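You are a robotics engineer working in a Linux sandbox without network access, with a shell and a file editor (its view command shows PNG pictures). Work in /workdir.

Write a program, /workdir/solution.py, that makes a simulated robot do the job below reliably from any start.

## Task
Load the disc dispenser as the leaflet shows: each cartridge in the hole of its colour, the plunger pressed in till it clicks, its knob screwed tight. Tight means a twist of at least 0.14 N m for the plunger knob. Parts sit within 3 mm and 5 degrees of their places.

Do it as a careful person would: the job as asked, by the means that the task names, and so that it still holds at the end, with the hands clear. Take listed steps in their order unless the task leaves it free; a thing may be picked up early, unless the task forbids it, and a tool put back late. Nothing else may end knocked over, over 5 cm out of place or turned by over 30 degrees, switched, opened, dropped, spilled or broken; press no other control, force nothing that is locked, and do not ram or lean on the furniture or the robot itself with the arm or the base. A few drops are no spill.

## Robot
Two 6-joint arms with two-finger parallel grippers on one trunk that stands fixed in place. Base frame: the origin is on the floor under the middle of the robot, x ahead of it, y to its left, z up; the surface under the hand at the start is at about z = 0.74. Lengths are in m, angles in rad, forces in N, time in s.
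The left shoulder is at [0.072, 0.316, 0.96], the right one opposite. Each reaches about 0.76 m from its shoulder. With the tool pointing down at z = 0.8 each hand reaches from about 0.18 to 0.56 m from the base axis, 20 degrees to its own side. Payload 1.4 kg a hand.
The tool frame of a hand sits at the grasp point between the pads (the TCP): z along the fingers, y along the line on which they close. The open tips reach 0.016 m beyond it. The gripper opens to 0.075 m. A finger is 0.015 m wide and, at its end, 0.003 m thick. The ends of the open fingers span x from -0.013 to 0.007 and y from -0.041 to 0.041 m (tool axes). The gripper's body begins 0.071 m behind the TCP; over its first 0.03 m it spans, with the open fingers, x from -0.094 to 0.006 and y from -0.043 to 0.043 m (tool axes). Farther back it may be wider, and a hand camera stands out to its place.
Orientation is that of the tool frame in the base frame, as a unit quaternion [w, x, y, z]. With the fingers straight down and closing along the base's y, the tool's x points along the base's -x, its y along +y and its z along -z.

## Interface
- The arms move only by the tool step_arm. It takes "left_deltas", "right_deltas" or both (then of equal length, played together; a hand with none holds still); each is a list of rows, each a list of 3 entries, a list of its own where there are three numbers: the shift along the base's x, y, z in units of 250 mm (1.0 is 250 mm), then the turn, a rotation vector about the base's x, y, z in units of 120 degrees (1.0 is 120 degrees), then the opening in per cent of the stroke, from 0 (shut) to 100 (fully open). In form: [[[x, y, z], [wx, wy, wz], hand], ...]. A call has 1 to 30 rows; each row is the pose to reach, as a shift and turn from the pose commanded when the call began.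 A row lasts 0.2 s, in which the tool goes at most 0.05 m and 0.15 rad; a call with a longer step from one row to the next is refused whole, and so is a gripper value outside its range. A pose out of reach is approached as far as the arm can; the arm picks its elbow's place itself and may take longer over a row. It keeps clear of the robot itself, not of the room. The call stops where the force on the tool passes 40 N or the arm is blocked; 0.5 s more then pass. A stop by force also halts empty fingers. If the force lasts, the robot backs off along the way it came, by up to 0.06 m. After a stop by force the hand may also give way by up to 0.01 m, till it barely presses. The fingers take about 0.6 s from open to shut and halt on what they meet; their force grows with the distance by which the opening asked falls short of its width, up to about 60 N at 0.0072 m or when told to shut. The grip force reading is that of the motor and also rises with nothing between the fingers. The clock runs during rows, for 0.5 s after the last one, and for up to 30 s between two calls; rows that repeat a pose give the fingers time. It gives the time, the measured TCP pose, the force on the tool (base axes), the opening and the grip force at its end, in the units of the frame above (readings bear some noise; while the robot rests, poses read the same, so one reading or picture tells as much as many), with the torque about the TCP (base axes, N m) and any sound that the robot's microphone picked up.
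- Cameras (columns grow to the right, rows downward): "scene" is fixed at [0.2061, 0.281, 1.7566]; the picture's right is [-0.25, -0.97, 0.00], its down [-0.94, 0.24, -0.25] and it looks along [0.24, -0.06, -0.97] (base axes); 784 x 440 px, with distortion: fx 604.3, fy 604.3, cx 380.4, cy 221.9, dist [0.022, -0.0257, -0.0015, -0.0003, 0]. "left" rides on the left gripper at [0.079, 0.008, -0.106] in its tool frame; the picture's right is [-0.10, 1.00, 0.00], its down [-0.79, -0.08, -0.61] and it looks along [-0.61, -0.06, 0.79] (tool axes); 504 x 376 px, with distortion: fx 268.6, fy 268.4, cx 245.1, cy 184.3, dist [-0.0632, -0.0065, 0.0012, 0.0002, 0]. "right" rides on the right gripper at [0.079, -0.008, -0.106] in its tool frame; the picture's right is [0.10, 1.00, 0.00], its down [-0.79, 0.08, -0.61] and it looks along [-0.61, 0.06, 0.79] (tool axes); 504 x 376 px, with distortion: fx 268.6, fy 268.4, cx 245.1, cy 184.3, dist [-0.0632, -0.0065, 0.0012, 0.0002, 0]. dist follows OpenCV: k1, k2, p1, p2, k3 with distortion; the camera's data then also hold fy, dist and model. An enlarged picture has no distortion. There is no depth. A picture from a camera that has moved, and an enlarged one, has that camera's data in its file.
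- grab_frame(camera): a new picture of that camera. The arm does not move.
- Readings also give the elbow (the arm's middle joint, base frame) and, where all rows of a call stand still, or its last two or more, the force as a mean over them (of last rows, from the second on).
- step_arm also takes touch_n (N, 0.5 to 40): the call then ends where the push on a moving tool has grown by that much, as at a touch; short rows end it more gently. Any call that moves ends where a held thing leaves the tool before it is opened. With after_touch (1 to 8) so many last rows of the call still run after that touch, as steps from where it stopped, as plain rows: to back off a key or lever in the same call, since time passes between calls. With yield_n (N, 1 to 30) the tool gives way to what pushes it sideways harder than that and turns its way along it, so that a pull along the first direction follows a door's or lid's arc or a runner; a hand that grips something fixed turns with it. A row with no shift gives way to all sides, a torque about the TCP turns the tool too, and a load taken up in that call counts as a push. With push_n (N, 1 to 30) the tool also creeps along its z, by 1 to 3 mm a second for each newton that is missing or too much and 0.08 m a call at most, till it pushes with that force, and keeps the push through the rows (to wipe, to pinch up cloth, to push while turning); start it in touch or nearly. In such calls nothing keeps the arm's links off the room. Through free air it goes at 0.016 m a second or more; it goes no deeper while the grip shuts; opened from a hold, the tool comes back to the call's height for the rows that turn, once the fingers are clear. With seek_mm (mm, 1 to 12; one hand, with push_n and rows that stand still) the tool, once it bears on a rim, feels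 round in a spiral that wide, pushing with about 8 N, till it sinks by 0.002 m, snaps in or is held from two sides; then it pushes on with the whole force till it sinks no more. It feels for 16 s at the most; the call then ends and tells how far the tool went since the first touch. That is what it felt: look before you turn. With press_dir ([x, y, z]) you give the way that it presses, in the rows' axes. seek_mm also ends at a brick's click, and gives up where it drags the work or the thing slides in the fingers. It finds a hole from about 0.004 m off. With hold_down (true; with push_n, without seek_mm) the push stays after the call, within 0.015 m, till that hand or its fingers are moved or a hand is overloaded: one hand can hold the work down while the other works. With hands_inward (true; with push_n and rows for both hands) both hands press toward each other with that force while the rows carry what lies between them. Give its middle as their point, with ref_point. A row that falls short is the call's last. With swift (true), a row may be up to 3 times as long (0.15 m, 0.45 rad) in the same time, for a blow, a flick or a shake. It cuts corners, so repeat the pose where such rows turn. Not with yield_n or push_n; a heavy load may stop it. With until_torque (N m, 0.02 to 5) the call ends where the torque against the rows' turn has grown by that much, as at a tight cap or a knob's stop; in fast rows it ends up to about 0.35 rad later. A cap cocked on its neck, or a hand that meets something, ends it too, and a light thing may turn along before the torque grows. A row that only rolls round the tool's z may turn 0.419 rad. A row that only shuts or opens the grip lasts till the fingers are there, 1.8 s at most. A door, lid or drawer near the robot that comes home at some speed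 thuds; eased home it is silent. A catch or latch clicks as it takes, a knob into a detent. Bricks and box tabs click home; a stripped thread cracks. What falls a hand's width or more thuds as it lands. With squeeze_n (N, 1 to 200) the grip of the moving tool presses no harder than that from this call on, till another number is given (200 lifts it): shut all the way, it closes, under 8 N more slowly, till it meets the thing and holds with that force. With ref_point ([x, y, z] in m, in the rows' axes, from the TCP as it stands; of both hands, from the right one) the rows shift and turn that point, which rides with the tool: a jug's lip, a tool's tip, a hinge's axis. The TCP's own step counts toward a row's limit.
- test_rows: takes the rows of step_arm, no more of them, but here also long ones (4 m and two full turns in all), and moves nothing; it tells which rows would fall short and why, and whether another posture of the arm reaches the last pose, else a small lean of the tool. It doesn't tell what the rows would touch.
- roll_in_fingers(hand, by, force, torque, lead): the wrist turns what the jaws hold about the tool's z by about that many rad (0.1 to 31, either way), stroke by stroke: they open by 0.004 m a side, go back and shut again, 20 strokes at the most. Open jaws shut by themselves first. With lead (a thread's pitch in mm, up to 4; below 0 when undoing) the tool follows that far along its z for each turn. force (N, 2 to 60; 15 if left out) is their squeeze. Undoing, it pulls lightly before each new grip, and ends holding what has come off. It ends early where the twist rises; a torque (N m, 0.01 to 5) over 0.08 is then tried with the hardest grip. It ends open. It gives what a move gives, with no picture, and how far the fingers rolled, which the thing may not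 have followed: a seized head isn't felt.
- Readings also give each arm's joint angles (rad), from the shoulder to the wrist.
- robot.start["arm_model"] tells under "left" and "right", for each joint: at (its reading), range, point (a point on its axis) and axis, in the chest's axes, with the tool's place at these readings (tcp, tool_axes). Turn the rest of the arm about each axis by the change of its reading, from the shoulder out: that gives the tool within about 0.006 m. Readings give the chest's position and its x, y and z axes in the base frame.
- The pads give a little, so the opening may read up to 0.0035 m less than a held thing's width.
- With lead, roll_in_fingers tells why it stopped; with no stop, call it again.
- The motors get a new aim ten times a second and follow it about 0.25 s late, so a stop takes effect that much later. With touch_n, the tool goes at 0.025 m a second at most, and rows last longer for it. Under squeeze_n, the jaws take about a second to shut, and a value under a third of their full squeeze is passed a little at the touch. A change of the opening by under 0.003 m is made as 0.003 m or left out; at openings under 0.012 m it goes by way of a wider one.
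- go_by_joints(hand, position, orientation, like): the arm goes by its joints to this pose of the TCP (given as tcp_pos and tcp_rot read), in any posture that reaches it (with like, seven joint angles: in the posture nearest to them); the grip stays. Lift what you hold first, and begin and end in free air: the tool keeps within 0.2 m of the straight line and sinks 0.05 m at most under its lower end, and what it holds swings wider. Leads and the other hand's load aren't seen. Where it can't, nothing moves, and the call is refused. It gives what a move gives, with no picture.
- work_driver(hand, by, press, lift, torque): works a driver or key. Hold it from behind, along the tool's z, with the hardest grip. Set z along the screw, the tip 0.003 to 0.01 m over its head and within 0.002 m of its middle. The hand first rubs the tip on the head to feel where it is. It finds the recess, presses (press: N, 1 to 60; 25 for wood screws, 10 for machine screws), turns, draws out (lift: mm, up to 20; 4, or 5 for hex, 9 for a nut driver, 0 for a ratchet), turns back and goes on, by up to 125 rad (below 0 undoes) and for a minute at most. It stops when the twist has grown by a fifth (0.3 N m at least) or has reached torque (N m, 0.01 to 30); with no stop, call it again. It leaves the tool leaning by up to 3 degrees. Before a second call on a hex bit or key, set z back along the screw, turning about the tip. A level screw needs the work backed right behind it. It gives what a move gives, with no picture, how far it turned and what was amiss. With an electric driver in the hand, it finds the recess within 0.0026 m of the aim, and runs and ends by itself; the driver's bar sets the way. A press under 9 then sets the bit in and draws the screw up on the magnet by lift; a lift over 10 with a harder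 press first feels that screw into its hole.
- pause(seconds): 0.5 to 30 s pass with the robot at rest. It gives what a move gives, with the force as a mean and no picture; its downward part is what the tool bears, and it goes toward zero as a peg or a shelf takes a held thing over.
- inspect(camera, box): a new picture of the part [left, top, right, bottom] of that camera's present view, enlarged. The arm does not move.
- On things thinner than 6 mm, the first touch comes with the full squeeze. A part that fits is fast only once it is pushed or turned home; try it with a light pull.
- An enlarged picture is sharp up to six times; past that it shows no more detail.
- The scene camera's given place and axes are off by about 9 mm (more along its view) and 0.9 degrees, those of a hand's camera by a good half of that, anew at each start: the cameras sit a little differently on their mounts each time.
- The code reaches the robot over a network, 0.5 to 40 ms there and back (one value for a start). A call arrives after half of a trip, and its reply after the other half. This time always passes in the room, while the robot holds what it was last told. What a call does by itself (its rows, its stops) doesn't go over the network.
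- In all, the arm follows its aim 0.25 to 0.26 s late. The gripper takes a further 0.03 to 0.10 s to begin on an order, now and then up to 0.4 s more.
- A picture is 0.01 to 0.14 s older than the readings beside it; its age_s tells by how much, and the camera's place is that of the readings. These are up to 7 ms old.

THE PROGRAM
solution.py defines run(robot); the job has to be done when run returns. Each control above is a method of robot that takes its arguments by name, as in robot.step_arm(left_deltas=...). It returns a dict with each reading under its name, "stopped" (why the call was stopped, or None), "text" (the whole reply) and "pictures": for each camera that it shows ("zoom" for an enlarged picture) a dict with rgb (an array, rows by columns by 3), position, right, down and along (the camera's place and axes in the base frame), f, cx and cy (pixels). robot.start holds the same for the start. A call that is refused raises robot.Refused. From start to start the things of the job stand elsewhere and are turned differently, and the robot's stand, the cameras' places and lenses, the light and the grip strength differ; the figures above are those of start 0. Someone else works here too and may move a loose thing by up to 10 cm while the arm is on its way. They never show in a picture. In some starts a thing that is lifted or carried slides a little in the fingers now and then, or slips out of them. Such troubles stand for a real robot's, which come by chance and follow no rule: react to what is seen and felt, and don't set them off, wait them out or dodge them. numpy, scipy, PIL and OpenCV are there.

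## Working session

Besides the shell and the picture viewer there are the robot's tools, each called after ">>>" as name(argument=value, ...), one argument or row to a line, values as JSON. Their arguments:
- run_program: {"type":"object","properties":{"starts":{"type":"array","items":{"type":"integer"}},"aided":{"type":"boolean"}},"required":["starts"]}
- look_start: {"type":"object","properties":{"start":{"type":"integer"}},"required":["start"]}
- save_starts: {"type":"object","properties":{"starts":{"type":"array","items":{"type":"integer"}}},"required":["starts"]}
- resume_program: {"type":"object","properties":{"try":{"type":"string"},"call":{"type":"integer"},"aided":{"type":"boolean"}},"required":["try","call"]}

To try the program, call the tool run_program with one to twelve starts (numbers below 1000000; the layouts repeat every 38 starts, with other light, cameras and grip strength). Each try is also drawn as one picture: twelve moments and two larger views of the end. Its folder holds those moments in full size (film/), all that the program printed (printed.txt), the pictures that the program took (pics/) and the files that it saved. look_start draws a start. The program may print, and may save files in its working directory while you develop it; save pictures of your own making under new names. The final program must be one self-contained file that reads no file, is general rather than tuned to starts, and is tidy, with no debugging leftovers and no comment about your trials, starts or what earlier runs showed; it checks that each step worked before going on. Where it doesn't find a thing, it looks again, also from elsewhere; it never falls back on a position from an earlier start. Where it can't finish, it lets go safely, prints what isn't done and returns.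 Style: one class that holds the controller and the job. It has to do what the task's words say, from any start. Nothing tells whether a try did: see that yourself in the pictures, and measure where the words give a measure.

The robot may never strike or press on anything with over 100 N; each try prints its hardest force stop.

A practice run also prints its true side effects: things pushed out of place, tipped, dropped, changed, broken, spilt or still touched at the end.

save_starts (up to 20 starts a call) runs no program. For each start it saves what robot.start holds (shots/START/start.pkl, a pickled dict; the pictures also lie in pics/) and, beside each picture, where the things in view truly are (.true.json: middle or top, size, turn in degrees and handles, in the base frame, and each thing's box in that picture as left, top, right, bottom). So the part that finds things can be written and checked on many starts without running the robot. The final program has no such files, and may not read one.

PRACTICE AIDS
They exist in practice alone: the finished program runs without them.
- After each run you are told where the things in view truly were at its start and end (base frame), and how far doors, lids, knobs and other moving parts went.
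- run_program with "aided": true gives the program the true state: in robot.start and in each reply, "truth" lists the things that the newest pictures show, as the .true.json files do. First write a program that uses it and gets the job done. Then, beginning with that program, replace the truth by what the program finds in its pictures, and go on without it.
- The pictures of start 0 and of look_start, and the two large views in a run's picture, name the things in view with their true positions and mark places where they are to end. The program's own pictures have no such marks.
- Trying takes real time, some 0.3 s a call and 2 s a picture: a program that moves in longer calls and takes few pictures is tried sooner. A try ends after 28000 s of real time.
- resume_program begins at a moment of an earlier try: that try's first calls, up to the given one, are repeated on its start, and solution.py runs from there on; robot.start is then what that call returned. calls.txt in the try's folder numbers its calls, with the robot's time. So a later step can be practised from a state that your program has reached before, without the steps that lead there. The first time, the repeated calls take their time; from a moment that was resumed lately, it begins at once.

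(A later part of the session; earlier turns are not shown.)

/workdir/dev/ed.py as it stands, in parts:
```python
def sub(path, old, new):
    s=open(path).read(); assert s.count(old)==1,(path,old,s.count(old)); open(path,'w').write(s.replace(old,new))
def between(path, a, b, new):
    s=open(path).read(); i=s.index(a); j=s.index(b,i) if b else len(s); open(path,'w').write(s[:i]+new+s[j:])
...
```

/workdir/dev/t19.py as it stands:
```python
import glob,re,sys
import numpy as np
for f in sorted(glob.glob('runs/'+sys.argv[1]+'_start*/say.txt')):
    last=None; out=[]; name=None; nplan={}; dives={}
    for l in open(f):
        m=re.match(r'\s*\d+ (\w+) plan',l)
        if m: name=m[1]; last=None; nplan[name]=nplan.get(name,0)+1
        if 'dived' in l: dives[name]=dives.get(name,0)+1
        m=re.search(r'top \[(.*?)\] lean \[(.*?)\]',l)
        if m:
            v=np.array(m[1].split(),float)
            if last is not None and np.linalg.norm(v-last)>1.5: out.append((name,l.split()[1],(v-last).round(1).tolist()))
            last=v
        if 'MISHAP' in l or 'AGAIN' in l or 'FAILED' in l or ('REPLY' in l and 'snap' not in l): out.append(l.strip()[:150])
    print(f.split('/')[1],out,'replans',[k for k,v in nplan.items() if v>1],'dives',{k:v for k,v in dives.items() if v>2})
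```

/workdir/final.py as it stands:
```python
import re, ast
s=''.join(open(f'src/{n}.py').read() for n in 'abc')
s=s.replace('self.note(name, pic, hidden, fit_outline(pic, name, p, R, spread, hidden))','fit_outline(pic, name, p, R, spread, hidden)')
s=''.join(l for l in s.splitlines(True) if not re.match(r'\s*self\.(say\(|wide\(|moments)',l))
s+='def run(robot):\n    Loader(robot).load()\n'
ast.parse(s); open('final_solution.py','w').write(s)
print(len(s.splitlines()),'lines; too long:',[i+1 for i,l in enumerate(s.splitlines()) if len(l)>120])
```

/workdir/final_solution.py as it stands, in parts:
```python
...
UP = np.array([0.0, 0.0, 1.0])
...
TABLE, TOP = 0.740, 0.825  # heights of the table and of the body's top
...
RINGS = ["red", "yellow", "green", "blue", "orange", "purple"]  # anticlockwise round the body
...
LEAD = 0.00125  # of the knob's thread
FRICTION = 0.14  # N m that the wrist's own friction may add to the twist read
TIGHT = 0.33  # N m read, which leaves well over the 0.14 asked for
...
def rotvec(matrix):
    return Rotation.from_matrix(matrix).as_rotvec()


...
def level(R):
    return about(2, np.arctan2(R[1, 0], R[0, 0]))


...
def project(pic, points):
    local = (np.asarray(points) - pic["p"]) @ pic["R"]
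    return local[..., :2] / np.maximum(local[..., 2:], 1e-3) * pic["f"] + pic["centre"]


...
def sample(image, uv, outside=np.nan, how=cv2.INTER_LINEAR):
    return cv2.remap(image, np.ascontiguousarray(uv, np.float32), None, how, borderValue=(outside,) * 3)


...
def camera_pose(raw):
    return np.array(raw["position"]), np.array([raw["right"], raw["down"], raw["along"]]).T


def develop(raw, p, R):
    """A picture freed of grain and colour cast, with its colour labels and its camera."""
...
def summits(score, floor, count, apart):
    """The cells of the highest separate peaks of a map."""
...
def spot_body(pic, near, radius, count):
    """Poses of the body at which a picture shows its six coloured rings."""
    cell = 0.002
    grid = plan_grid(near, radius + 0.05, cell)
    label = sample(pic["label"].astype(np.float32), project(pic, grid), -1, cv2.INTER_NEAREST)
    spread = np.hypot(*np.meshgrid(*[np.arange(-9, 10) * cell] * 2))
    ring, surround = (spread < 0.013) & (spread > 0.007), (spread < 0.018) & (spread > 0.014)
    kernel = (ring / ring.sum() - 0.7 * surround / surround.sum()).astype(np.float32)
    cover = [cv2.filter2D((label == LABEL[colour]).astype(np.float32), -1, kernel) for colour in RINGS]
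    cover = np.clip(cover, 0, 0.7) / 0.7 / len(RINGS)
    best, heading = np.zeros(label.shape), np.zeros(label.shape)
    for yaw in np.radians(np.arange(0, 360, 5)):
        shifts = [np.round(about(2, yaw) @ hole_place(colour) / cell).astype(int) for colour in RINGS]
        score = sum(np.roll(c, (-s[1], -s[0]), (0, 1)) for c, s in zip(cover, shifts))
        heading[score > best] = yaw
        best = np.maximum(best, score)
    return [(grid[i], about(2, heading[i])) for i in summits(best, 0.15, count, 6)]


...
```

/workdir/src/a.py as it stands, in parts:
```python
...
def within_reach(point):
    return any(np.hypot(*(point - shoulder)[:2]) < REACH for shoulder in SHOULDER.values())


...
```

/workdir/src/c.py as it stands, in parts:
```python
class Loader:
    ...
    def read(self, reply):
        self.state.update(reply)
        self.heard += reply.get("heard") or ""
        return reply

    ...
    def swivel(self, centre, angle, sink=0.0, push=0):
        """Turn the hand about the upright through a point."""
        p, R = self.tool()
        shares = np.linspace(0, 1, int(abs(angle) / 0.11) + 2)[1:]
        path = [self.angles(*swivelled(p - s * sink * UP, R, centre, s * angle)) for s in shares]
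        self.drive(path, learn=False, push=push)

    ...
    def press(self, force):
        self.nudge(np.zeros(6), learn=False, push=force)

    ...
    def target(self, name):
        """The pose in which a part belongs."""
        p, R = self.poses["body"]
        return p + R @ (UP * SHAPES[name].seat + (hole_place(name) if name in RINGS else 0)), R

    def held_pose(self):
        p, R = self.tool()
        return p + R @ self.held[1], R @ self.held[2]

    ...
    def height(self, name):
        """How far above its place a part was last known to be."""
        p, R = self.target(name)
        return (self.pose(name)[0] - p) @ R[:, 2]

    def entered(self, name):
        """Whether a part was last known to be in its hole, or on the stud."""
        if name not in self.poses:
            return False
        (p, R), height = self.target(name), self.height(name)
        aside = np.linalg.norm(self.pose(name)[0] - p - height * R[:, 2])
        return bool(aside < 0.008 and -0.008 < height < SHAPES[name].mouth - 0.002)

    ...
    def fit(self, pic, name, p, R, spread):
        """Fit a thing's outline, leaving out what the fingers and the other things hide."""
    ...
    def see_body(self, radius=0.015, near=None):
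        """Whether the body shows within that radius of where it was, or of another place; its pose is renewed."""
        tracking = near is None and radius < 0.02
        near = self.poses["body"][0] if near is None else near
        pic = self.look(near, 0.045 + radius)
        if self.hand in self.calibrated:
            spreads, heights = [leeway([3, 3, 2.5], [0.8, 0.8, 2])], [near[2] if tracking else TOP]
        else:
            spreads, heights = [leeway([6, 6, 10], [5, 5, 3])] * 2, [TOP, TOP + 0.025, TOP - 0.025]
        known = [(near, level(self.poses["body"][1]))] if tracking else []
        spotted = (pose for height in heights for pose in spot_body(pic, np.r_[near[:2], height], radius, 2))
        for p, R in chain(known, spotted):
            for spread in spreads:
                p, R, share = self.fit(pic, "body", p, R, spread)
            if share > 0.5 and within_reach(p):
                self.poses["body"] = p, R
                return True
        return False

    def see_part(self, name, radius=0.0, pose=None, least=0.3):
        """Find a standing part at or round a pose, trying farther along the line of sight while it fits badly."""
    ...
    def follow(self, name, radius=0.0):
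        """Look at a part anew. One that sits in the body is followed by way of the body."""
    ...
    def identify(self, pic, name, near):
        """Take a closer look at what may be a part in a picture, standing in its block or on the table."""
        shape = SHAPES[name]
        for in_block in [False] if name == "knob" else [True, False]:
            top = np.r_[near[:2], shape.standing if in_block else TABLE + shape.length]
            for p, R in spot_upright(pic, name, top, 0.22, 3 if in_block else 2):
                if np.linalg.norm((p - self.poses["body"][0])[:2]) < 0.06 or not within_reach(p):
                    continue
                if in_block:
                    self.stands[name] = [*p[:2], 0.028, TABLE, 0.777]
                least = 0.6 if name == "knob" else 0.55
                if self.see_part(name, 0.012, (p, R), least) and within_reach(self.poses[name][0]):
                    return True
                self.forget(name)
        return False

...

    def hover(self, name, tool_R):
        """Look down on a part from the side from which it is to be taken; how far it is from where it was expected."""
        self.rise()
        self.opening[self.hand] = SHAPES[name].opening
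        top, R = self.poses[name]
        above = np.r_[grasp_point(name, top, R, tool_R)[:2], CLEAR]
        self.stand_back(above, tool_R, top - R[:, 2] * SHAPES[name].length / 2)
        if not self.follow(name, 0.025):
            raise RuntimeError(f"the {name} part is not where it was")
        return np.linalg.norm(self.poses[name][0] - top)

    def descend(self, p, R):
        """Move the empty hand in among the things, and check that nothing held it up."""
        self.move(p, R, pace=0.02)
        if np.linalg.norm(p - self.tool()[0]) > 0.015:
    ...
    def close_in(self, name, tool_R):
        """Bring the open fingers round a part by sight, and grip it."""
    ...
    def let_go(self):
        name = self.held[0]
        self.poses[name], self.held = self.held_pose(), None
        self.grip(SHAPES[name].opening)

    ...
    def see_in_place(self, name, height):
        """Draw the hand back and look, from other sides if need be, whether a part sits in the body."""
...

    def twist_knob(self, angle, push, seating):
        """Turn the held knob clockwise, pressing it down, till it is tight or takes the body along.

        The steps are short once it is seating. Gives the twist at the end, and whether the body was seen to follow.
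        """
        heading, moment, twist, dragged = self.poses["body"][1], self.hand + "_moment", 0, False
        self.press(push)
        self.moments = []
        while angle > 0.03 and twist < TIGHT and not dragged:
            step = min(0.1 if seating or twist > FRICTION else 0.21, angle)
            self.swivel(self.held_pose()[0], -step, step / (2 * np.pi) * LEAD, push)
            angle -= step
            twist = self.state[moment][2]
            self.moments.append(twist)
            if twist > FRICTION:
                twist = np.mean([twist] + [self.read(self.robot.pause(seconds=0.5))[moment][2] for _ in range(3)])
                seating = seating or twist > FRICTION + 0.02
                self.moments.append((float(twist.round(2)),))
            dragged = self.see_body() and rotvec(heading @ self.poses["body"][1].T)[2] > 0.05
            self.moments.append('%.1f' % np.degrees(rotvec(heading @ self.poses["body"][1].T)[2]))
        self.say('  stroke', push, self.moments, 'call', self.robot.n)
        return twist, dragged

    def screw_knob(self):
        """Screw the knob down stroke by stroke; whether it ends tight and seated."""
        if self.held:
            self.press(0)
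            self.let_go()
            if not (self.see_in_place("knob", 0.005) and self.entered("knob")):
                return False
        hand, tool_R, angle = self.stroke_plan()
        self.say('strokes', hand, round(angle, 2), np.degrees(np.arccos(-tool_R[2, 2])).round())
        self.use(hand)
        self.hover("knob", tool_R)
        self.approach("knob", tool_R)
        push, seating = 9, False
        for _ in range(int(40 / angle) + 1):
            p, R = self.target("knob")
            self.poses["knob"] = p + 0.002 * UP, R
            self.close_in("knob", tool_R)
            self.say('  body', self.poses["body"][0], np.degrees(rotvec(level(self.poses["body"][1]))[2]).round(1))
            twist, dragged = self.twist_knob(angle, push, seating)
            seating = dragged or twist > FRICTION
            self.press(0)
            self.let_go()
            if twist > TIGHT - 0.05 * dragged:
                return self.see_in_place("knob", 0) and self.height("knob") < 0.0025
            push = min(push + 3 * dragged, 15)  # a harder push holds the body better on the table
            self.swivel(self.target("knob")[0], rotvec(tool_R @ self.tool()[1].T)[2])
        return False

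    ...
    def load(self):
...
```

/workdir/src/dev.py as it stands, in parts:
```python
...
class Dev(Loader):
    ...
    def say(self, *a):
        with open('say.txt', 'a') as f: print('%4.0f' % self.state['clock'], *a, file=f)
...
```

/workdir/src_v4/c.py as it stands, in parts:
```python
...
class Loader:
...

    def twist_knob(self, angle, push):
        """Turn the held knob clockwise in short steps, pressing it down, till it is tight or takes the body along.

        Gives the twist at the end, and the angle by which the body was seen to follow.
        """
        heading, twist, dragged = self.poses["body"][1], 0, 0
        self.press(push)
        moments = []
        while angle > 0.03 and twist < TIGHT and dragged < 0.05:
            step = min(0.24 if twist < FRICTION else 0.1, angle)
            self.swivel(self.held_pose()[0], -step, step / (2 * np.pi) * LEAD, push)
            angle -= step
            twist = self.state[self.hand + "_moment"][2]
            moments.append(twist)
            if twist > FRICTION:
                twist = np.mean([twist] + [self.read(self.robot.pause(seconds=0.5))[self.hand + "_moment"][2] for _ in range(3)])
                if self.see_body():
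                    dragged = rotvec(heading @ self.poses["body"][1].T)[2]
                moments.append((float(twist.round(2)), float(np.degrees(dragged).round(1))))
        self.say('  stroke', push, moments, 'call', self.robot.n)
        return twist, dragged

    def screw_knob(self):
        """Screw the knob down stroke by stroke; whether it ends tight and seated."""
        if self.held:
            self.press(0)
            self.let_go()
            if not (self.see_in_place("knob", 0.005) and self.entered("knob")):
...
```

View /workdir/v/b.png

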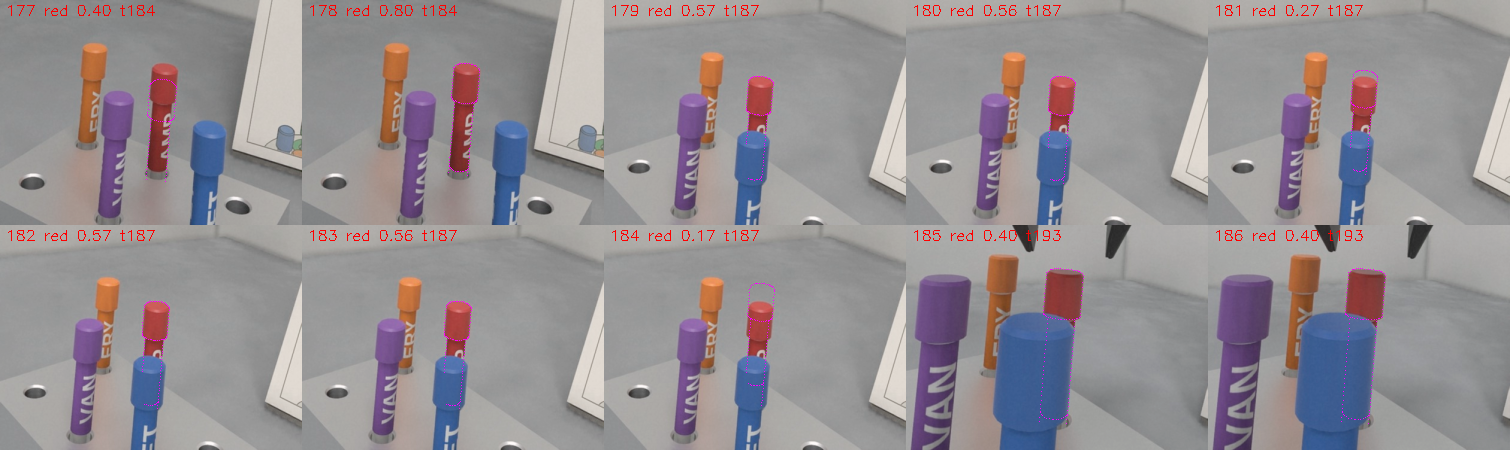

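View /workdir/v/a.png

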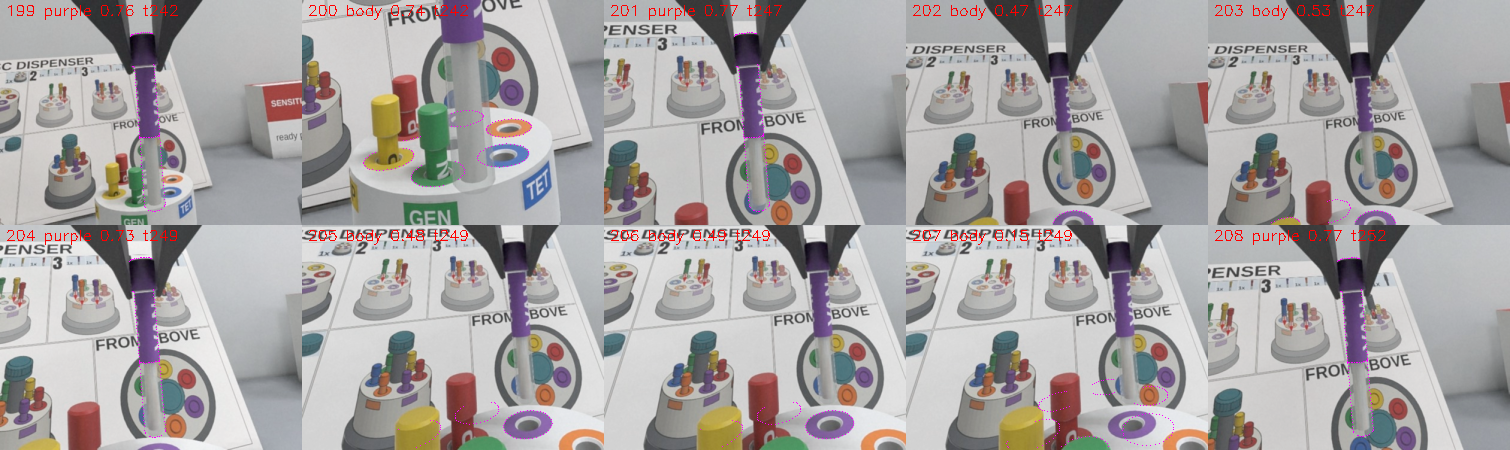

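```bash
cd /workdir; python3 - <<'E'
exec(open('dev/ed.py').read())
sub(B,'''    label = sample(pic["label"].astype(np.float32), project(pic, grid), -1, cv2.INTER_NEAREST)
''','''    label = sample(pic["label"].astype(np.float32), project(pic, grid), how=cv2.INTER_NEAREST)
''')
sub(B,'''for i in summits(best, 0.15, count, 6)]''','''for i in summits(best * np.isfinite(label), 0.15, count, 6)]''')
sub(C,'''        known = [(near, level(self.poses["body"][1]))] if tracking else []
        spotted = (pose for height in heights for pose in spot_body(pic, np.r_[near[:2], height], radius, 2))
        for p, R in chain(known, spotted):
            for spread in spreads:
                p, R, share = self.fit(pic, "body", p, R, spread)
            if share > 0.5 and within_reach(p):
''','''        known = [(near, level(self.poses["body"][1]), 0.4)] if tracking else []
        spotted = ((*pose, 0.5) for height in heights for pose in spot_body(pic, np.r_[near[:2], height], radius, 2))
        for p, R, least in chain(known, spotted):
            for spread in spreads:
                p, R, share = self.fit(pic, "body", p, R, spread)
            if share > least and within_reach(p):
''')
sub(C,'''        if not self.follow(name, 0.025):
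            raise RuntimeError(f"the {name} part is not where it was")
        return np.linalg.norm(self.poses[name][0] - top)
''','''        if not self.follow(name, 0.025):
            raise RuntimeError(f"the {name} part is not where it was")
        shift = self.poses[name][0] - top
        if name in self.stands and not self.entered(name):
            self.shift_block(name, shift)
        return np.linalg.norm(shift)
''')
sub(C,'''    def hover(self, name, tool_R):''','''    def shift_block(self, name, shift):
        """A part in a block showed that far off its place, and so will the block and the other parts in it."""
        for other in self.stands if name in RINGS else [name]:
            if (other in RINGS) == (name in RINGS):
                self.stands[other][:2] += shift[:2]
                if other not in (name, *self.placed) and other in self.poses:
                    self.poses[other] = self.poses[other][0] + shift, self.poses[other][1]
                    if np.linalg.norm(shift) > 0.005:
                        self.see_part(other, 0.012, least=0.55)

    def hover(self, name, tool_R):''')
sub(C,'''        for other in self.stands if name in RINGS else [name]:
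            if (other in RINGS) == (name in RINGS):
                self.stands[other][:2] += shift[:2]
                if other not in (name, *self.placed) and other in self.poses:
                    self.poses[other] = self.poses[other][0] + shift, self.poses[other][1]
                    if np.linalg.norm(shift) > 0.005:
                        self.see_part(other, 0.012, least=0.55)
''','''        mates = [other for other in self.stands if (other in RINGS) == (name in RINGS)]
        standing = [other for other in mates if other not in (name, *self.placed)]
        for other in mates:
            self.stands[other][:2] += shift[:2]
        for other in standing:
            self.poses[other] = self.poses[other][0] + shift, self.poses[other][1]
        for other in standing if np.linalg.norm(shift) > 0.005 else []:
            self.see_part(other, 0.012, least=0.55)
''')
sub(C,'self.stands[name] = [*p[:2], 0.028, TABLE, 0.777]','self.stands[name] = np.r_[p[:2], 0.028, TABLE, 0.777]')
between(C,'    def twist_knob(','    def screw_knob(','''    def twist_knob(self, angle, push):
        """Turn the held knob clockwise till it is tight or takes the body along; whether it is tight, and the push.

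        The push holds the body on the table. It is harder, and the steps are shorter, once the knob is seating.
        """
        heading, moment, twist = self.poses["body"][1], self.hand + "_moment", 0
        self.press(push)
        self.moments = [push]
        while angle > 0.03:
            step = min(0.21 if push == RUNNING and twist < FRICTION else 0.07, angle)
            self.swivel(self.held_pose()[0], -step, step / (2 * np.pi) * LEAD, push)
            angle -= step
            twist = self.state[moment][2]
            self.moments.append(twist)
            if twist > FRICTION:
                twist = np.mean([twist] + [self.read(self.robot.pause(seconds=0.5))[moment][2] for _ in range(3)])
                self.moments.append((float(twist.round(2)),))
            dragged = self.see_body() and rotvec(heading @ self.poses["body"][1].T)[2] > 0.05
            self.moments.append('%.1f' % np.degrees(rotvec(heading @ self.poses["body"][1].T)[2]))
            if dragged or twist > TIGHT:
                return twist > TIGHT - 0.05, HOLDING
            if push == RUNNING and twist > FRICTION + 0.02:
                push = SEATING
                self.press(push)
        return False, push if twist > FRICTION else RUNNING

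''')
between(C,'        push, seating = 9, False\n','''            self.swivel(self.target("knob")[0]''','''        push = RUNNING
        for _ in range(int(40 / angle) + 1):
            p, R = self.target("knob")
            self.poses["knob"] = p + 0.002 * UP, R
            self.close_in("knob", tool_R)
            self.say('  body', self.poses["body"][0], np.degrees(rotvec(level(self.poses["body"][1]))[2]).round(1))
            tight, push = self.twist_knob(angle, push)
            self.say('  stroke', self.moments, 'call', self.robot.n)
            self.press(0)
            self.let_go()
            if tight:
                return self.see_in_place("knob", 0) and self.height("knob") < 0.0025
''')
sub(A,'''FRICTION = 0.14''','''RUNNING, SEATING, HOLDING = 9, 13, 15  # N on the knob: as it runs, as it seats, after it has taken the body along
FRICTION = 0.14''')
E
sh build.sh; python3 final.py; grep -n "stands" src/c.py; python3 - <<'E'
exec(open('/workdir/final_solution.py').read())
import pickle
for s in (0,5,13,34):
    raw=pickle.load(open(f'/workdir/shots/{s}/start.pkl','rb'))['pictures']['scene']
    pic=develop(raw,*camera_pose(raw)); print(s,spot_body(pic,np.array([0.48,0,TOP]),0.45,1)[:1])
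E
```

```text
1324 lines; too long: []
22:        self.stands = {}  # the bit of block under each part, as a post
197:        self.stands.pop(name, None)
203:        return np.reshape(posts + list(self.stands.values()), (-1, 5))
345:        """Find the body anywhere: by the hand's camera as it stands, by the scene camera, by looking round."""
367:                    self.stands[name] = np.r_[p[:2], 0.028, TABLE, 0.777]
417:        """Find the joints' offsets and the camera's mounting with which the body stands still and level.
523:        mates = [other for other in self.stands if (other in RINGS) == (name in RINGS)]
526:            self.stands[other][:2] += shift[:2]
542:        if name in self.stands and not self.entered(name):
659:        self.stands.pop(name, None)
0 [(array([0.422, 0.116, 0.825]), array([[ 6.123234e-17, -1.000000e+00,  0.000000e+00],
       [ 1.000000e+00,  6.123234e-17,  0.000000e+00],
       [ 0.000000e+00,  0.000000e+00,  1.000000e+00]]))]
5 [(array([0.418, 0.05 , 0.825]), array([[ 0.76604444,  0.64278761,  0.        ],
       [-0.64278761,  0.76604444,  0.        ],
       [ 0.        ,  0.        ,  1.        ]]))]
13 [(array([ 0.504, -0.052,  0.825]), array([[-0.90630779,  0.42261826,  0.        ],
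       [-0.42261826, -0.90630779,  0.        ],
       [ 0.        ,  0.        ,  1.        ]]))]
34 [(array([0.35 , 0.   , 0.825]), array([[ 0.93969262, -0.34202014,  0.        ],
       [ 0.34202014,  0.93969262,  0.        ],
       [ 0.        ,  0.        ,  1.        ]]))]
```

>>> run_program(
  starts=[112,113,114,115,116,117,118,119,120,121,122,123],
)

```text
start 112: the program ran to its end; ended at 891 s after 798 calls; force stops 0; side effects: none; picture: runs/029_start112/film.png
truly, at the start (base frame, m): dispenser body middle [0.484, -0.023, 0.782], turned 8.0 degrees; disc cartridge middle [0.472, 0.136, 0.787], turned -104.0 degrees; disc cartridge middle [0.44, 0.19, 0.787], turned -104.0 degrees; disc cartridge middle [0.462, 0.092, 0.787], turned -104.0 degrees; disc cartridge middle [0.418, 0.103, 0.787], turned -104.0 degrees; disc cartridge middle [0.483, 0.179, 0.787], turned -104.0 degrees; disc cartridge middle [0.429, 0.146, 0.787], turned -104.0 degrees; dispenser plunger middle [0.44, -0.22, 0.803], turned -101.0 degrees; plunger knob middle [0.373, -0.041, 0.755], turned -172.0 degrees; cartridge block middle [0.451, 0.141, 0.757], turned -104.0 degrees; plunger block middle [0.44, -0.22, 0.76], turned -101.0 degrees
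truly, at the end (base frame, m): dispenser body middle [0.483, -0.023, 0.782], turned 7.0 degrees; disc cartridge middle [0.509, -0.003, 0.812], turned -118.0 degrees; disc cartridge middle [0.479, 0.01, 0.812], turned -133.0 degrees; disc cartridge middle [0.453, -0.01, 0.812], turned -116.0 degrees; disc cartridge middle [0.457, -0.043, 0.812], turned -127.0 degrees; disc cartridge middle [0.488, -0.056, 0.812], turned -119.0 degrees; disc cartridge middle [0.514, -0.036, 0.812], turned -90.0 degrees; dispenser plunger middle [0.483, -0.023, 0.833], turned -82.0 degrees; plunger knob middle [0.483, -0.023, 0.895], turned 165.0 degrees; cartridge block middle [0.451, 0.141, 0.757], turned -104.0 degrees; plunger block middle [0.44, -0.22, 0.76], turned -101.0 degrees

start 113: the program ran to its end; ended at 920 s after 796 calls; force stops 0; side effects: none; picture: runs/029_start113/film.png
truly, at the start (base frame, m): dispenser body middle [0.476, -0.021, 0.782], turned 88.0 degrees; disc cartridge middle [0.556, 0.237, 0.787], turned -78.0 degrees; disc cartridge middle [0.502, 0.271, 0.787], turned -78.0 degrees; disc cartridge middle [0.566, 0.193, 0.787], turned -78.0 degrees; disc cartridge middle [0.522, 0.183, 0.787], turned -78.0 degrees; disc cartridge middle [0.546, 0.281, 0.787], turned -78.0 degrees; disc cartridge middle [0.512, 0.227, 0.787], turned -78.0 degrees; dispenser plunger middle [0.602, -0.164, 0.803], turned -89.0 degrees; plunger knob middle [0.465, -0.302, 0.755], turned -161.0 degrees; plunger block middle [0.602, -0.164, 0.76], turned -89.0 degrees
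truly, at the end (base frame, m): dispenser body middle [0.471, -0.014, 0.782], turned 79.0 degrees; disc cartridge middle [0.461, 0.017, 0.812], turned -117.0 degrees; disc cartridge middle [0.439, -0.007, 0.812], turned -123.0 degrees; disc cartridge middle [0.45, -0.039, 0.812], turned -116.0 degrees; disc cartridge middle [0.482, -0.046, 0.812], turned -91.0 degrees; disc cartridge middle [0.504, -0.02, 0.812], turned -132.0 degrees; disc cartridge middle [0.493, 0.011, 0.812], turned -112.0 degrees; dispenser plunger middle [0.471, -0.014, 0.833], turned -78.0 degrees; plunger knob middle [0.471, -0.014, 0.895], turned -130.0 degrees; cartridge block middle [0.534, 0.232, 0.757], turned -78.0 degrees

start 114: the program ran to its end; ended at 885 s after 842 calls; force stops 0; side effects: none; picture: runs/029_start114/film.png
truly, at the start (base frame, m): dispenser body middle [0.419, 0.122, 0.782], turned 61.0 degrees; disc cartridge middle [0.522, 0.318, 0.787], turned -100.0 degrees; disc cartridge middle [0.486, 0.371, 0.787], turned -100.0 degrees; disc cartridge middle [0.514, 0.274, 0.787], turned -100.0 degrees; disc cartridge middle [0.47, 0.282, 0.787], turned -100.0 degrees; disc cartridge middle [0.53, 0.363, 0.787], turned -100.0 degrees; disc cartridge middle [0.478, 0.327, 0.787], turned -100.0 degrees; dispenser plunger middle [0.506, -0.041, 0.803], turned -74.0 degrees; plunger knob middle [0.602, -0.109, 0.755], turned -24.0 degrees; cartridge block middle [0.5, 0.322, 0.757], turned -100.0 degrees; plunger block middle [0.506, -0.041, 0.76], turned -74.0 degrees
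truly, at the end (base frame, m): dispenser body middle [0.419, 0.127, 0.782], turned 56.0 degrees; disc cartridge middle [0.421, 0.159, 0.812], turned -121.0 degrees; disc cartridge middle [0.392, 0.145, 0.812], turned -133.0 degrees; disc cartridge middle [0.389, 0.112, 0.812], turned -131.0 degrees; disc cartridge middle [0.416, 0.094, 0.812], turned -155.0 degrees; disc cartridge middle [0.446, 0.108, 0.812], turned -160.0 degrees; disc cartridge middle [0.449, 0.141, 0.812], turned -113.0 degrees; dispenser plunger middle [0.419, 0.127, 0.833], turned -67.0 degrees; plunger knob middle [0.419, 0.127, 0.895], turned 6.0 degrees; cartridge block middle [0.5, 0.322, 0.757], turned -100.0 degrees; rotor bucket middle [0.315, -0.79, 0.773], turned -90.0 degrees; rotor bucket middle [0.395, -0.79, 0.773], turned -90.0 degrees

start 115: the program ran to its end; ended at 993 s after 878 calls; force stops 0; side effects: none; picture: runs/029_start115/film.png
truly, at the start (base frame, m): dispenser body middle [0.567, -0.06, 0.782], turned 105.0 degrees; disc cartridge middle [0.521, 0.157, 0.787], turned -62.0 degrees; disc cartridge middle [0.46, 0.176, 0.787], turned -62.0 degrees; disc cartridge middle [0.542, 0.118, 0.787], turned -62.0 degrees; disc cartridge middle [0.503, 0.097, 0.787], turned -62.0 degrees; disc cartridge middle [0.5, 0.197, 0.787], turned -62.0 degrees; disc cartridge middle [0.481, 0.136, 0.787], turned -62.0 degrees; dispenser plunger middle [0.48, -0.231, 0.803], turned -62.0 degrees; plunger knob middle [0.561, -0.188, 0.755], turned 33.0 degrees; plunger block middle [0.48, -0.231, 0.76], turned -62.0 degrees
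truly, at the end (base frame, m): dispenser body middle [0.567, -0.06, 0.782], turned 104.0 degrees; disc cartridge middle [0.545, -0.037, 0.812], turned -81.0 degrees; disc cartridge middle [0.536, -0.069, 0.812], turned -83.0 degrees; disc cartridge middle [0.559, -0.092, 0.812], turned -99.0 degrees; disc cartridge middle [0.591, -0.084, 0.812], turned -71.0 degrees; disc cartridge middle [0.6, -0.052, 0.812], turned -56.0 degrees; disc cartridge middle [0.577, -0.028, 0.812], turned -90.0 degrees; dispenser plunger middle [0.567, -0.06, 0.833], turned -48.0 degrees; plunger knob middle [0.567, -0.06, 0.895], turned 67.0 degrees; cartridge block middle [0.501, 0.147, 0.757], turned -62.0 degrees; plunger block middle [0.48, -0.231, 0.76], turned -62.0 degrees

start 116: the program ran to its end; ended at 888 s after 794 calls; force stops 0; side effects: none; picture: runs/029_start116/film.png
truly, at the start (base frame, m): dispenser body middle [0.453, 0.01, 0.782], turned 117.0 degrees; disc cartridge middle [0.531, 0.251, 0.787], turned -80.0 degrees; disc cartridge middle [0.479, 0.288, 0.787], turned -80.0 degrees; disc cartridge middle [0.538, 0.207, 0.787], turned -80.0 degrees; disc cartridge middle [0.494, 0.199, 0.787], turned -80.0 degrees; disc cartridge middle [0.523, 0.295, 0.787], turned -80.0 degrees; disc cartridge middle [0.486, 0.243, 0.787], turned -80.0 degrees; dispenser plunger middle [0.455, -0.159, 0.803], turned -111.0 degrees; plunger knob middle [0.52, -0.341, 0.755], turned 140.0 degrees; plunger block middle [0.455, -0.159, 0.76], turned -111.0 degrees; cartridge block middle [0.509, 0.247, 0.757], turned -80.0 degrees
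truly, at the end (base frame, m): dispenser body middle [0.452, 0.01, 0.782], turned 115.0 degrees; disc cartridge middle [0.425, 0.029, 0.812], turned -103.0 degrees; disc cartridge middle [0.422, -0.004, 0.812], turned -120.0 degrees; disc cartridge middle [0.449, -0.023, 0.812], turned -111.0 degrees; disc cartridge middle [0.479, -0.009, 0.812], turned -86.0 degrees; disc cartridge middle [0.482, 0.025, 0.812], turned -133.0 degrees; disc cartridge middle [0.454, 0.043, 0.812], turned -128.0 degrees; dispenser plunger middle [0.452, 0.01, 0.833], turned -94.0 degrees; plunger knob middle [0.452, 0.01, 0.895], turned -178.0 degrees; cartridge block middle [0.509, 0.247, 0.757], turned -80.0 degrees; plunger block middle [0.455, -0.159, 0.76], turned -111.0 degrees

start 117: the program ran to its end; ended at 879 s after 780 calls; force stops 0; side effects: none; picture: runs/029_start117/film.png
truly, at the start (base frame, m): dispenser body middle [0.436, -0.008, 0.782], turned -102.0 degrees; disc cartridge middle [0.521, 0.257, 0.787], turned -58.0 degrees; disc cartridge middle [0.459, 0.271, 0.787], turned -58.0 degrees; disc cartridge middle [0.544, 0.219, 0.787], turned -58.0 degrees; disc cartridge middle [0.506, 0.195, 0.787], turned -58.0 degrees; disc cartridge middle [0.497, 0.295, 0.787], turned -58.0 degrees; disc cartridge middle [0.482, 0.233, 0.787], turned -58.0 degrees; dispenser plunger middle [0.538, -0.173, 0.803], turned -72.0 degrees; plunger knob middle [0.429, -0.221, 0.755], turned 80.0 degrees; plunger block middle [0.538, -0.173, 0.76], turned -72.0 degrees; cartridge block middle [0.502, 0.245, 0.757], turned -58.0 degrees
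truly, at the end (base frame, m): dispenser body middle [0.436, -0.008, 0.782], turned -102.0 degrees; disc cartridge middle [0.446, -0.039, 0.812], turned -95.0 degrees; disc cartridge middle [0.468, -0.014, 0.812], turned -93.0 degrees; disc cartridge middle [0.458, 0.017, 0.812], turned -86.0 degrees; disc cartridge middle [0.426, 0.024, 0.812], turned -83.0 degrees; disc cartridge middle [0.404, 0.0, 0.812], turned -99.0 degrees; disc cartridge middle [0.414, -0.031, 0.812], turned -94.0 degrees; dispenser plunger middle [0.436, -0.008, 0.833], turned -49.0 degrees; plunger knob middle [0.436, -0.008, 0.895], turned 106.0 degrees; cartridge block middle [0.502, 0.245, 0.757], turned -58.0 degrees

start 118: the program ran to its end; ended at 912 s after 830 calls; force stops 0; side effects: none; picture: runs/029_start118/film.png
truly, at the start (base frame, m): dispenser body middle [0.448, -0.018, 0.782], turned 135.0 degrees; disc cartridge middle [0.561, 0.154, 0.787], turned -99.0 degrees; disc cartridge middle [0.524, 0.206, 0.787], turned -99.0 degrees; disc cartridge middle [0.555, 0.11, 0.787], turned -99.0 degrees; disc cartridge middle [0.51, 0.117, 0.787], turned -99.0 degrees; disc cartridge middle [0.568, 0.199, 0.787], turned -99.0 degrees; disc cartridge middle [0.517, 0.161, 0.787], turned -99.0 degrees; dispenser plunger middle [0.626, -0.202, 0.803], turned -128.0 degrees; plunger knob middle [0.54, -0.187, 0.755], turned 69.0 degrees; cartridge block middle [0.539, 0.158, 0.757], turned -99.0 degrees
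truly, at the end (base frame, m): dispenser body middle [0.448, -0.018, 0.782], turned 134.0 degrees; disc cartridge middle [0.416, -0.009, 0.812], turned -127.0 degrees; disc cartridge middle [0.424, -0.041, 0.812], turned -134.0 degrees; disc cartridge middle [0.455, -0.05, 0.812], turned -123.0 degrees; disc cartridge middle [0.48, -0.027, 0.812], turned -116.0 degrees; disc cartridge middle [0.471, 0.006, 0.812], turned -125.0 degrees; disc cartridge middle [0.44, 0.014, 0.812], turned -121.0 degrees; dispenser plunger middle [0.448, -0.018, 0.833], turned -103.0 degrees; plunger knob middle [0.448, -0.018, 0.895], turned 92.0 degrees; cartridge block middle [0.539, 0.158, 0.757], turned -99.0 degrees

start 119: the program ran to its end; ended at 896 s after 812 calls; force stops 0; side effects: none; picture: runs/029_start119/film.png
truly, at the start (base frame, m): dispenser body middle [0.421, 0.041, 0.782], turned -67.0 degrees; disc cartridge middle [0.509, 0.216, 0.787], turned -87.0 degrees; disc cartridge middle [0.461, 0.259, 0.787], turned -87.0 degrees; disc cartridge middle [0.511, 0.171, 0.787], turned -87.0 degrees; disc cartridge middle [0.466, 0.169, 0.787], turned -87.0 degrees; disc cartridge middle [0.506, 0.261, 0.787], turned -87.0 degrees; disc cartridge middle [0.464, 0.214, 0.787], turned -87.0 degrees; dispenser plunger middle [0.45, -0.097, 0.803], turned -83.0 degrees; plunger knob middle [0.483, -0.245, 0.755], turned -2.0 degrees; plunger block middle [0.45, -0.097, 0.76], turned -83.0 degrees; cartridge block middle [0.486, 0.215, 0.757], turned -87.0 degrees
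truly, at the end (base frame, m): dispenser body middle [0.421, 0.041, 0.782], turned -67.0 degrees; disc cartridge middle [0.447, 0.022, 0.812], turned -133.0 degrees; disc cartridge middle [0.425, 0.074, 0.812], turned -104.0 degrees; disc cartridge middle [0.394, 0.061, 0.812], turned -86.0 degrees; disc cartridge middle [0.39, 0.029, 0.812], turned -123.0 degrees; disc cartridge middle [0.416, 0.009, 0.812], turned -125.0 degrees; dispenser plunger middle [0.421, 0.041, 0.833], turned -74.0 degrees; plunger knob middle [0.421, 0.041, 0.895], turned 33.0 degrees; cartridge block middle [0.486, 0.215, 0.757], turned -87.0 degrees

start 120: the program ran to its end; ended at 886 s after 803 calls; force stops 0; side effects: none; picture: runs/029_start120/film.png
truly, at the start (base frame, m): dispenser body middle [0.45, -0.039, 0.782], turned -178.0 degrees; disc cartridge middle [0.507, 0.201, 0.787], turned -57.0 degrees; disc cartridge middle [0.445, 0.214, 0.787], turned -57.0 degrees; disc cartridge middle [0.532, 0.163, 0.787], turned -57.0 degrees; disc cartridge middle [0.494, 0.139, 0.787], turned -57.0 degrees; disc cartridge middle [0.483, 0.239, 0.787], turned -57.0 degrees; disc cartridge middle [0.469, 0.177, 0.787], turned -57.0 degrees; dispenser plunger middle [0.59, -0.115, 0.803], turned -121.0 degrees; plunger knob middle [0.446, -0.173, 0.755], turned -155.0 degrees; plunger block middle [0.59, -0.115, 0.76], turned -121.0 degrees; cartridge block middle [0.488, 0.189, 0.757], turned -57.0 degrees
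truly, at the end (base frame, m): dispenser body middle [0.449, -0.038, 0.782], turned -179.0 degrees; disc cartridge middle [0.421, -0.055, 0.812], turned -91.0 degrees; disc cartridge middle [0.45, -0.071, 0.812], turned -90.0 degrees; disc cartridge middle [0.478, -0.054, 0.812], turned -73.0 degrees; disc cartridge middle [0.477, -0.021, 0.812], turned -85.0 degrees; disc cartridge middle [0.449, -0.005, 0.812], turned -97.0 degrees; disc cartridge middle [0.42, -0.022, 0.812], turned -94.0 degrees; dispenser plunger middle [0.449, -0.038, 0.833], turned -109.0 degrees; plunger knob middle [0.449, -0.038, 0.895], turned -139.0 degrees; cartridge block middle [0.488, 0.189, 0.757], turned -57.0 degrees

start 121: the program ran to its end; ended at 905 s after 785 calls; force stops 0; side effects: none; picture: runs/029_start121/film.png
truly, at the start (base frame, m): dispenser body middle [0.484, 0.044, 0.782], turned -174.0 degrees; disc cartridge middle [0.503, 0.246, 0.787], turned -77.0 degrees; disc cartridge middle [0.449, 0.28, 0.787], turned -77.0 degrees; disc cartridge middle [0.513, 0.203, 0.787], turned -77.0 degrees; disc cartridge middle [0.47, 0.192, 0.787], turned -77.0 degrees; disc cartridge middle [0.493, 0.29, 0.787], turned -77.0 degrees; disc cartridge middle [0.459, 0.236, 0.787], turned -77.0 degrees; dispenser plunger middle [0.417, -0.179, 0.803], turned -126.0 degrees; plunger knob middle [0.495, -0.273, 0.755], turned -40.0 degrees; plunger block middle [0.417, -0.179, 0.76], turned -126.0 degrees; cartridge block middle [0.481, 0.241, 0.757], turned -77.0 degrees
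truly, at the end (base frame, m): dispenser body middle [0.484, 0.044, 0.782], turned -175.0 degrees; disc cartridge middle [0.457, 0.025, 0.812], turned -105.0 degrees; disc cartridge middle [0.486, 0.011, 0.812], turned -107.0 degrees; disc cartridge middle [0.513, 0.03, 0.812], turned -96.0 degrees; disc cartridge middle [0.51, 0.063, 0.812], turned -110.0 degrees; disc cartridge middle [0.481, 0.077, 0.812], turned -124.0 degrees; disc cartridge middle [0.453, 0.058, 0.812], turned -119.0 degrees; dispenser plunger middle [0.484, 0.044, 0.833], turned -107.0 degrees; plunger knob middle [0.484, 0.044, 0.895], turned -4.0 degrees; cartridge block middle [0.481, 0.241, 0.757], turned -77.0 degrees; plunger block middle [0.417, -0.179, 0.76], turned -126.0 degrees

start 122: the program ran to its end; ended at 994 s after 882 calls; force stops 0; side effects: none; picture: runs/029_start122/film.png
truly, at the start (base frame, m): dispenser body middle [0.539, -0.075, 0.782], turned -26.0 degrees; disc cartridge middle [0.51, 0.148, 0.787], turned -120.0 degrees; disc cartridge middle [0.494, 0.21, 0.787], turned -120.0 degrees; disc cartridge middle [0.487, 0.109, 0.787], turned -120.0 degrees; disc cartridge middle [0.448, 0.132, 0.787], turned -120.0 degrees; disc cartridge middle [0.533, 0.187, 0.787], turned -120.0 degrees; disc cartridge middle [0.471, 0.171, 0.787], turned -120.0 degrees; dispenser plunger middle [0.544, -0.235, 0.803], turned -83.0 degrees; plunger knob middle [0.316, -0.124, 0.755], turned -115.0 degrees; cartridge block middle [0.491, 0.16, 0.757], turned -120.0 degrees; plunger block middle [0.544, -0.235, 0.76], turned -83.0 degrees
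truly, at the end (base frame, m): dispenser body middle [0.539, -0.075, 0.782], turned -26.0 degrees; disc cartridge middle [0.573, -0.073, 0.812], turned -134.0 degrees; disc cartridge middle [0.554, -0.046, 0.812], turned -125.0 degrees; disc cartridge middle [0.521, -0.048, 0.812], turned -137.0 degrees; disc cartridge middle [0.506, -0.078, 0.812], turned -129.0 degrees; disc cartridge middle [0.525, -0.105, 0.812], turned -149.0 degrees; disc cartridge middle [0.558, -0.103, 0.812], turned -138.0 degrees; dispenser plunger middle [0.539, -0.075, 0.833], turned -67.0 degrees; plunger knob middle [0.539, -0.075, 0.895], turned -134.0 degrees; cartridge block middle [0.491, 0.16, 0.757], turned -120.0 degrees; plunger block middle [0.544, -0.235, 0.76], turned -83.0 degrees

start 123: the program ran to its end; ended at 863 s after 786 calls; force stops 0; side effects: none; picture: runs/029_start123/film.png
truly, at the start (base frame, m): dispenser body middle [0.406, -0.077, 0.782], turned -81.0 degrees; disc cartridge middle [0.557, 0.291, 0.787], turned -116.0 degrees; disc cartridge middle [0.536, 0.351, 0.787], turned -116.0 degrees; disc cartridge middle [0.538, 0.25, 0.787], turned -116.0 degrees; disc cartridge middle [0.497, 0.269, 0.787], turned -116.0 degrees; disc cartridge middle [0.577, 0.331, 0.787], turned -116.0 degrees; disc cartridge middle [0.517, 0.31, 0.787], turned -116.0 degrees; dispenser plunger middle [0.525, -0.085, 0.803], turned -89.0 degrees; plunger knob middle [0.559, 0.081, 0.755], turned -110.0 degrees; cartridge block middle [0.537, 0.3, 0.757], turned -116.0 degrees
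truly, at the end (base frame, m): dispenser body middle [0.403, -0.074, 0.782], turned -87.0 degrees; disc cartridge middle [0.421, -0.101, 0.812], turned -149.0 degrees; disc cartridge middle [0.435, -0.072, 0.812], turned -163.0 degrees; disc cartridge middle [0.418, -0.044, 0.812], turned -161.0 degrees; disc cartridge middle [0.385, -0.046, 0.812], turned -146.0 degrees; disc cartridge middle [0.37, -0.076, 0.812], turned -177.0 degrees; disc cartridge middle [0.388, -0.103, 0.812], turned 176.0 degrees; dispenser plunger middle [0.403, -0.074, 0.833], turned -88.0 degrees; plunger knob middle [0.403, -0.074, 0.895], turned -140.0 degrees; cartridge block middle [0.537, 0.3, 0.757], turned -116.0 degrees
```

```bash
cd /workdir; python3 dev/t19.py 029 | sed 's/stopped in row//; s/the commanded pose is now the measured one//'; cat runs/029_start*/printed.txt; for s in runs/029_start*; do echo == $s; grep -E "stroke \[" $s/say.txt | tail -2 | sed "s/'//g" | rev | cut -c1-150 | rev; done
```

```text
029_start112 [] replans [] dives {}
029_start113 [('orange', 'sunk', [1.5, -0.1, 1.8])] replans [] dives {}
029_start114 ['404   MISHAP the knob part is out of reach call 422'] replans ['plunger'] dives {}
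029_start115 ['450   MISHAP the knob part is not where it was call 423'] replans [] dives {}
029_start116 [] replans [] dives {}
029_start117 [] replans [] dives {}
029_start118 [('green', 'sunk', [3.1, 0.1, 4.4]), ('green', 'sunk', [1.6, 0.3, 9.4])] replans [] dives {}
029_start119 [] replans [] dives {}
029_start120 [] replans [] dives {}
029_start121 ['434   MISHAP the knob part is not where it was call 397'] replans [] dives {}
029_start122 [] replans [] dives {}
029_start123 [] replans [] dives {}
== runs/029_start112
== runs/029_start113
== runs/029_start114
== runs/029_start115
== runs/029_start116
== runs/029_start117
== runs/029_start118
== runs/029_start119
== runs/029_start120
== runs/029_start121
== runs/029_start122
== runs/029_start123bash: rev: command not found
bash: rev: command not found
bash: rev: command not found
bash: rev: command not found
bash: rev: command not found
bash: rev: command not found
bash: rev: command not found
bash: rev: command not found
bash: rev: command not found
bash: rev: command not found
bash: rev: command not found
bash: rev: command not found
bash: rev: command not found
bash: rev: command not found
bash: rev: command not found
bash: rev: command not found
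bash: rev: command not found
bash: rev: command not found
bash: rev: command not found
bash: rev: command not found
bash: rev: command not found
bash: rev: command not found
bash: rev: command not found
bash: rev: command not found
```

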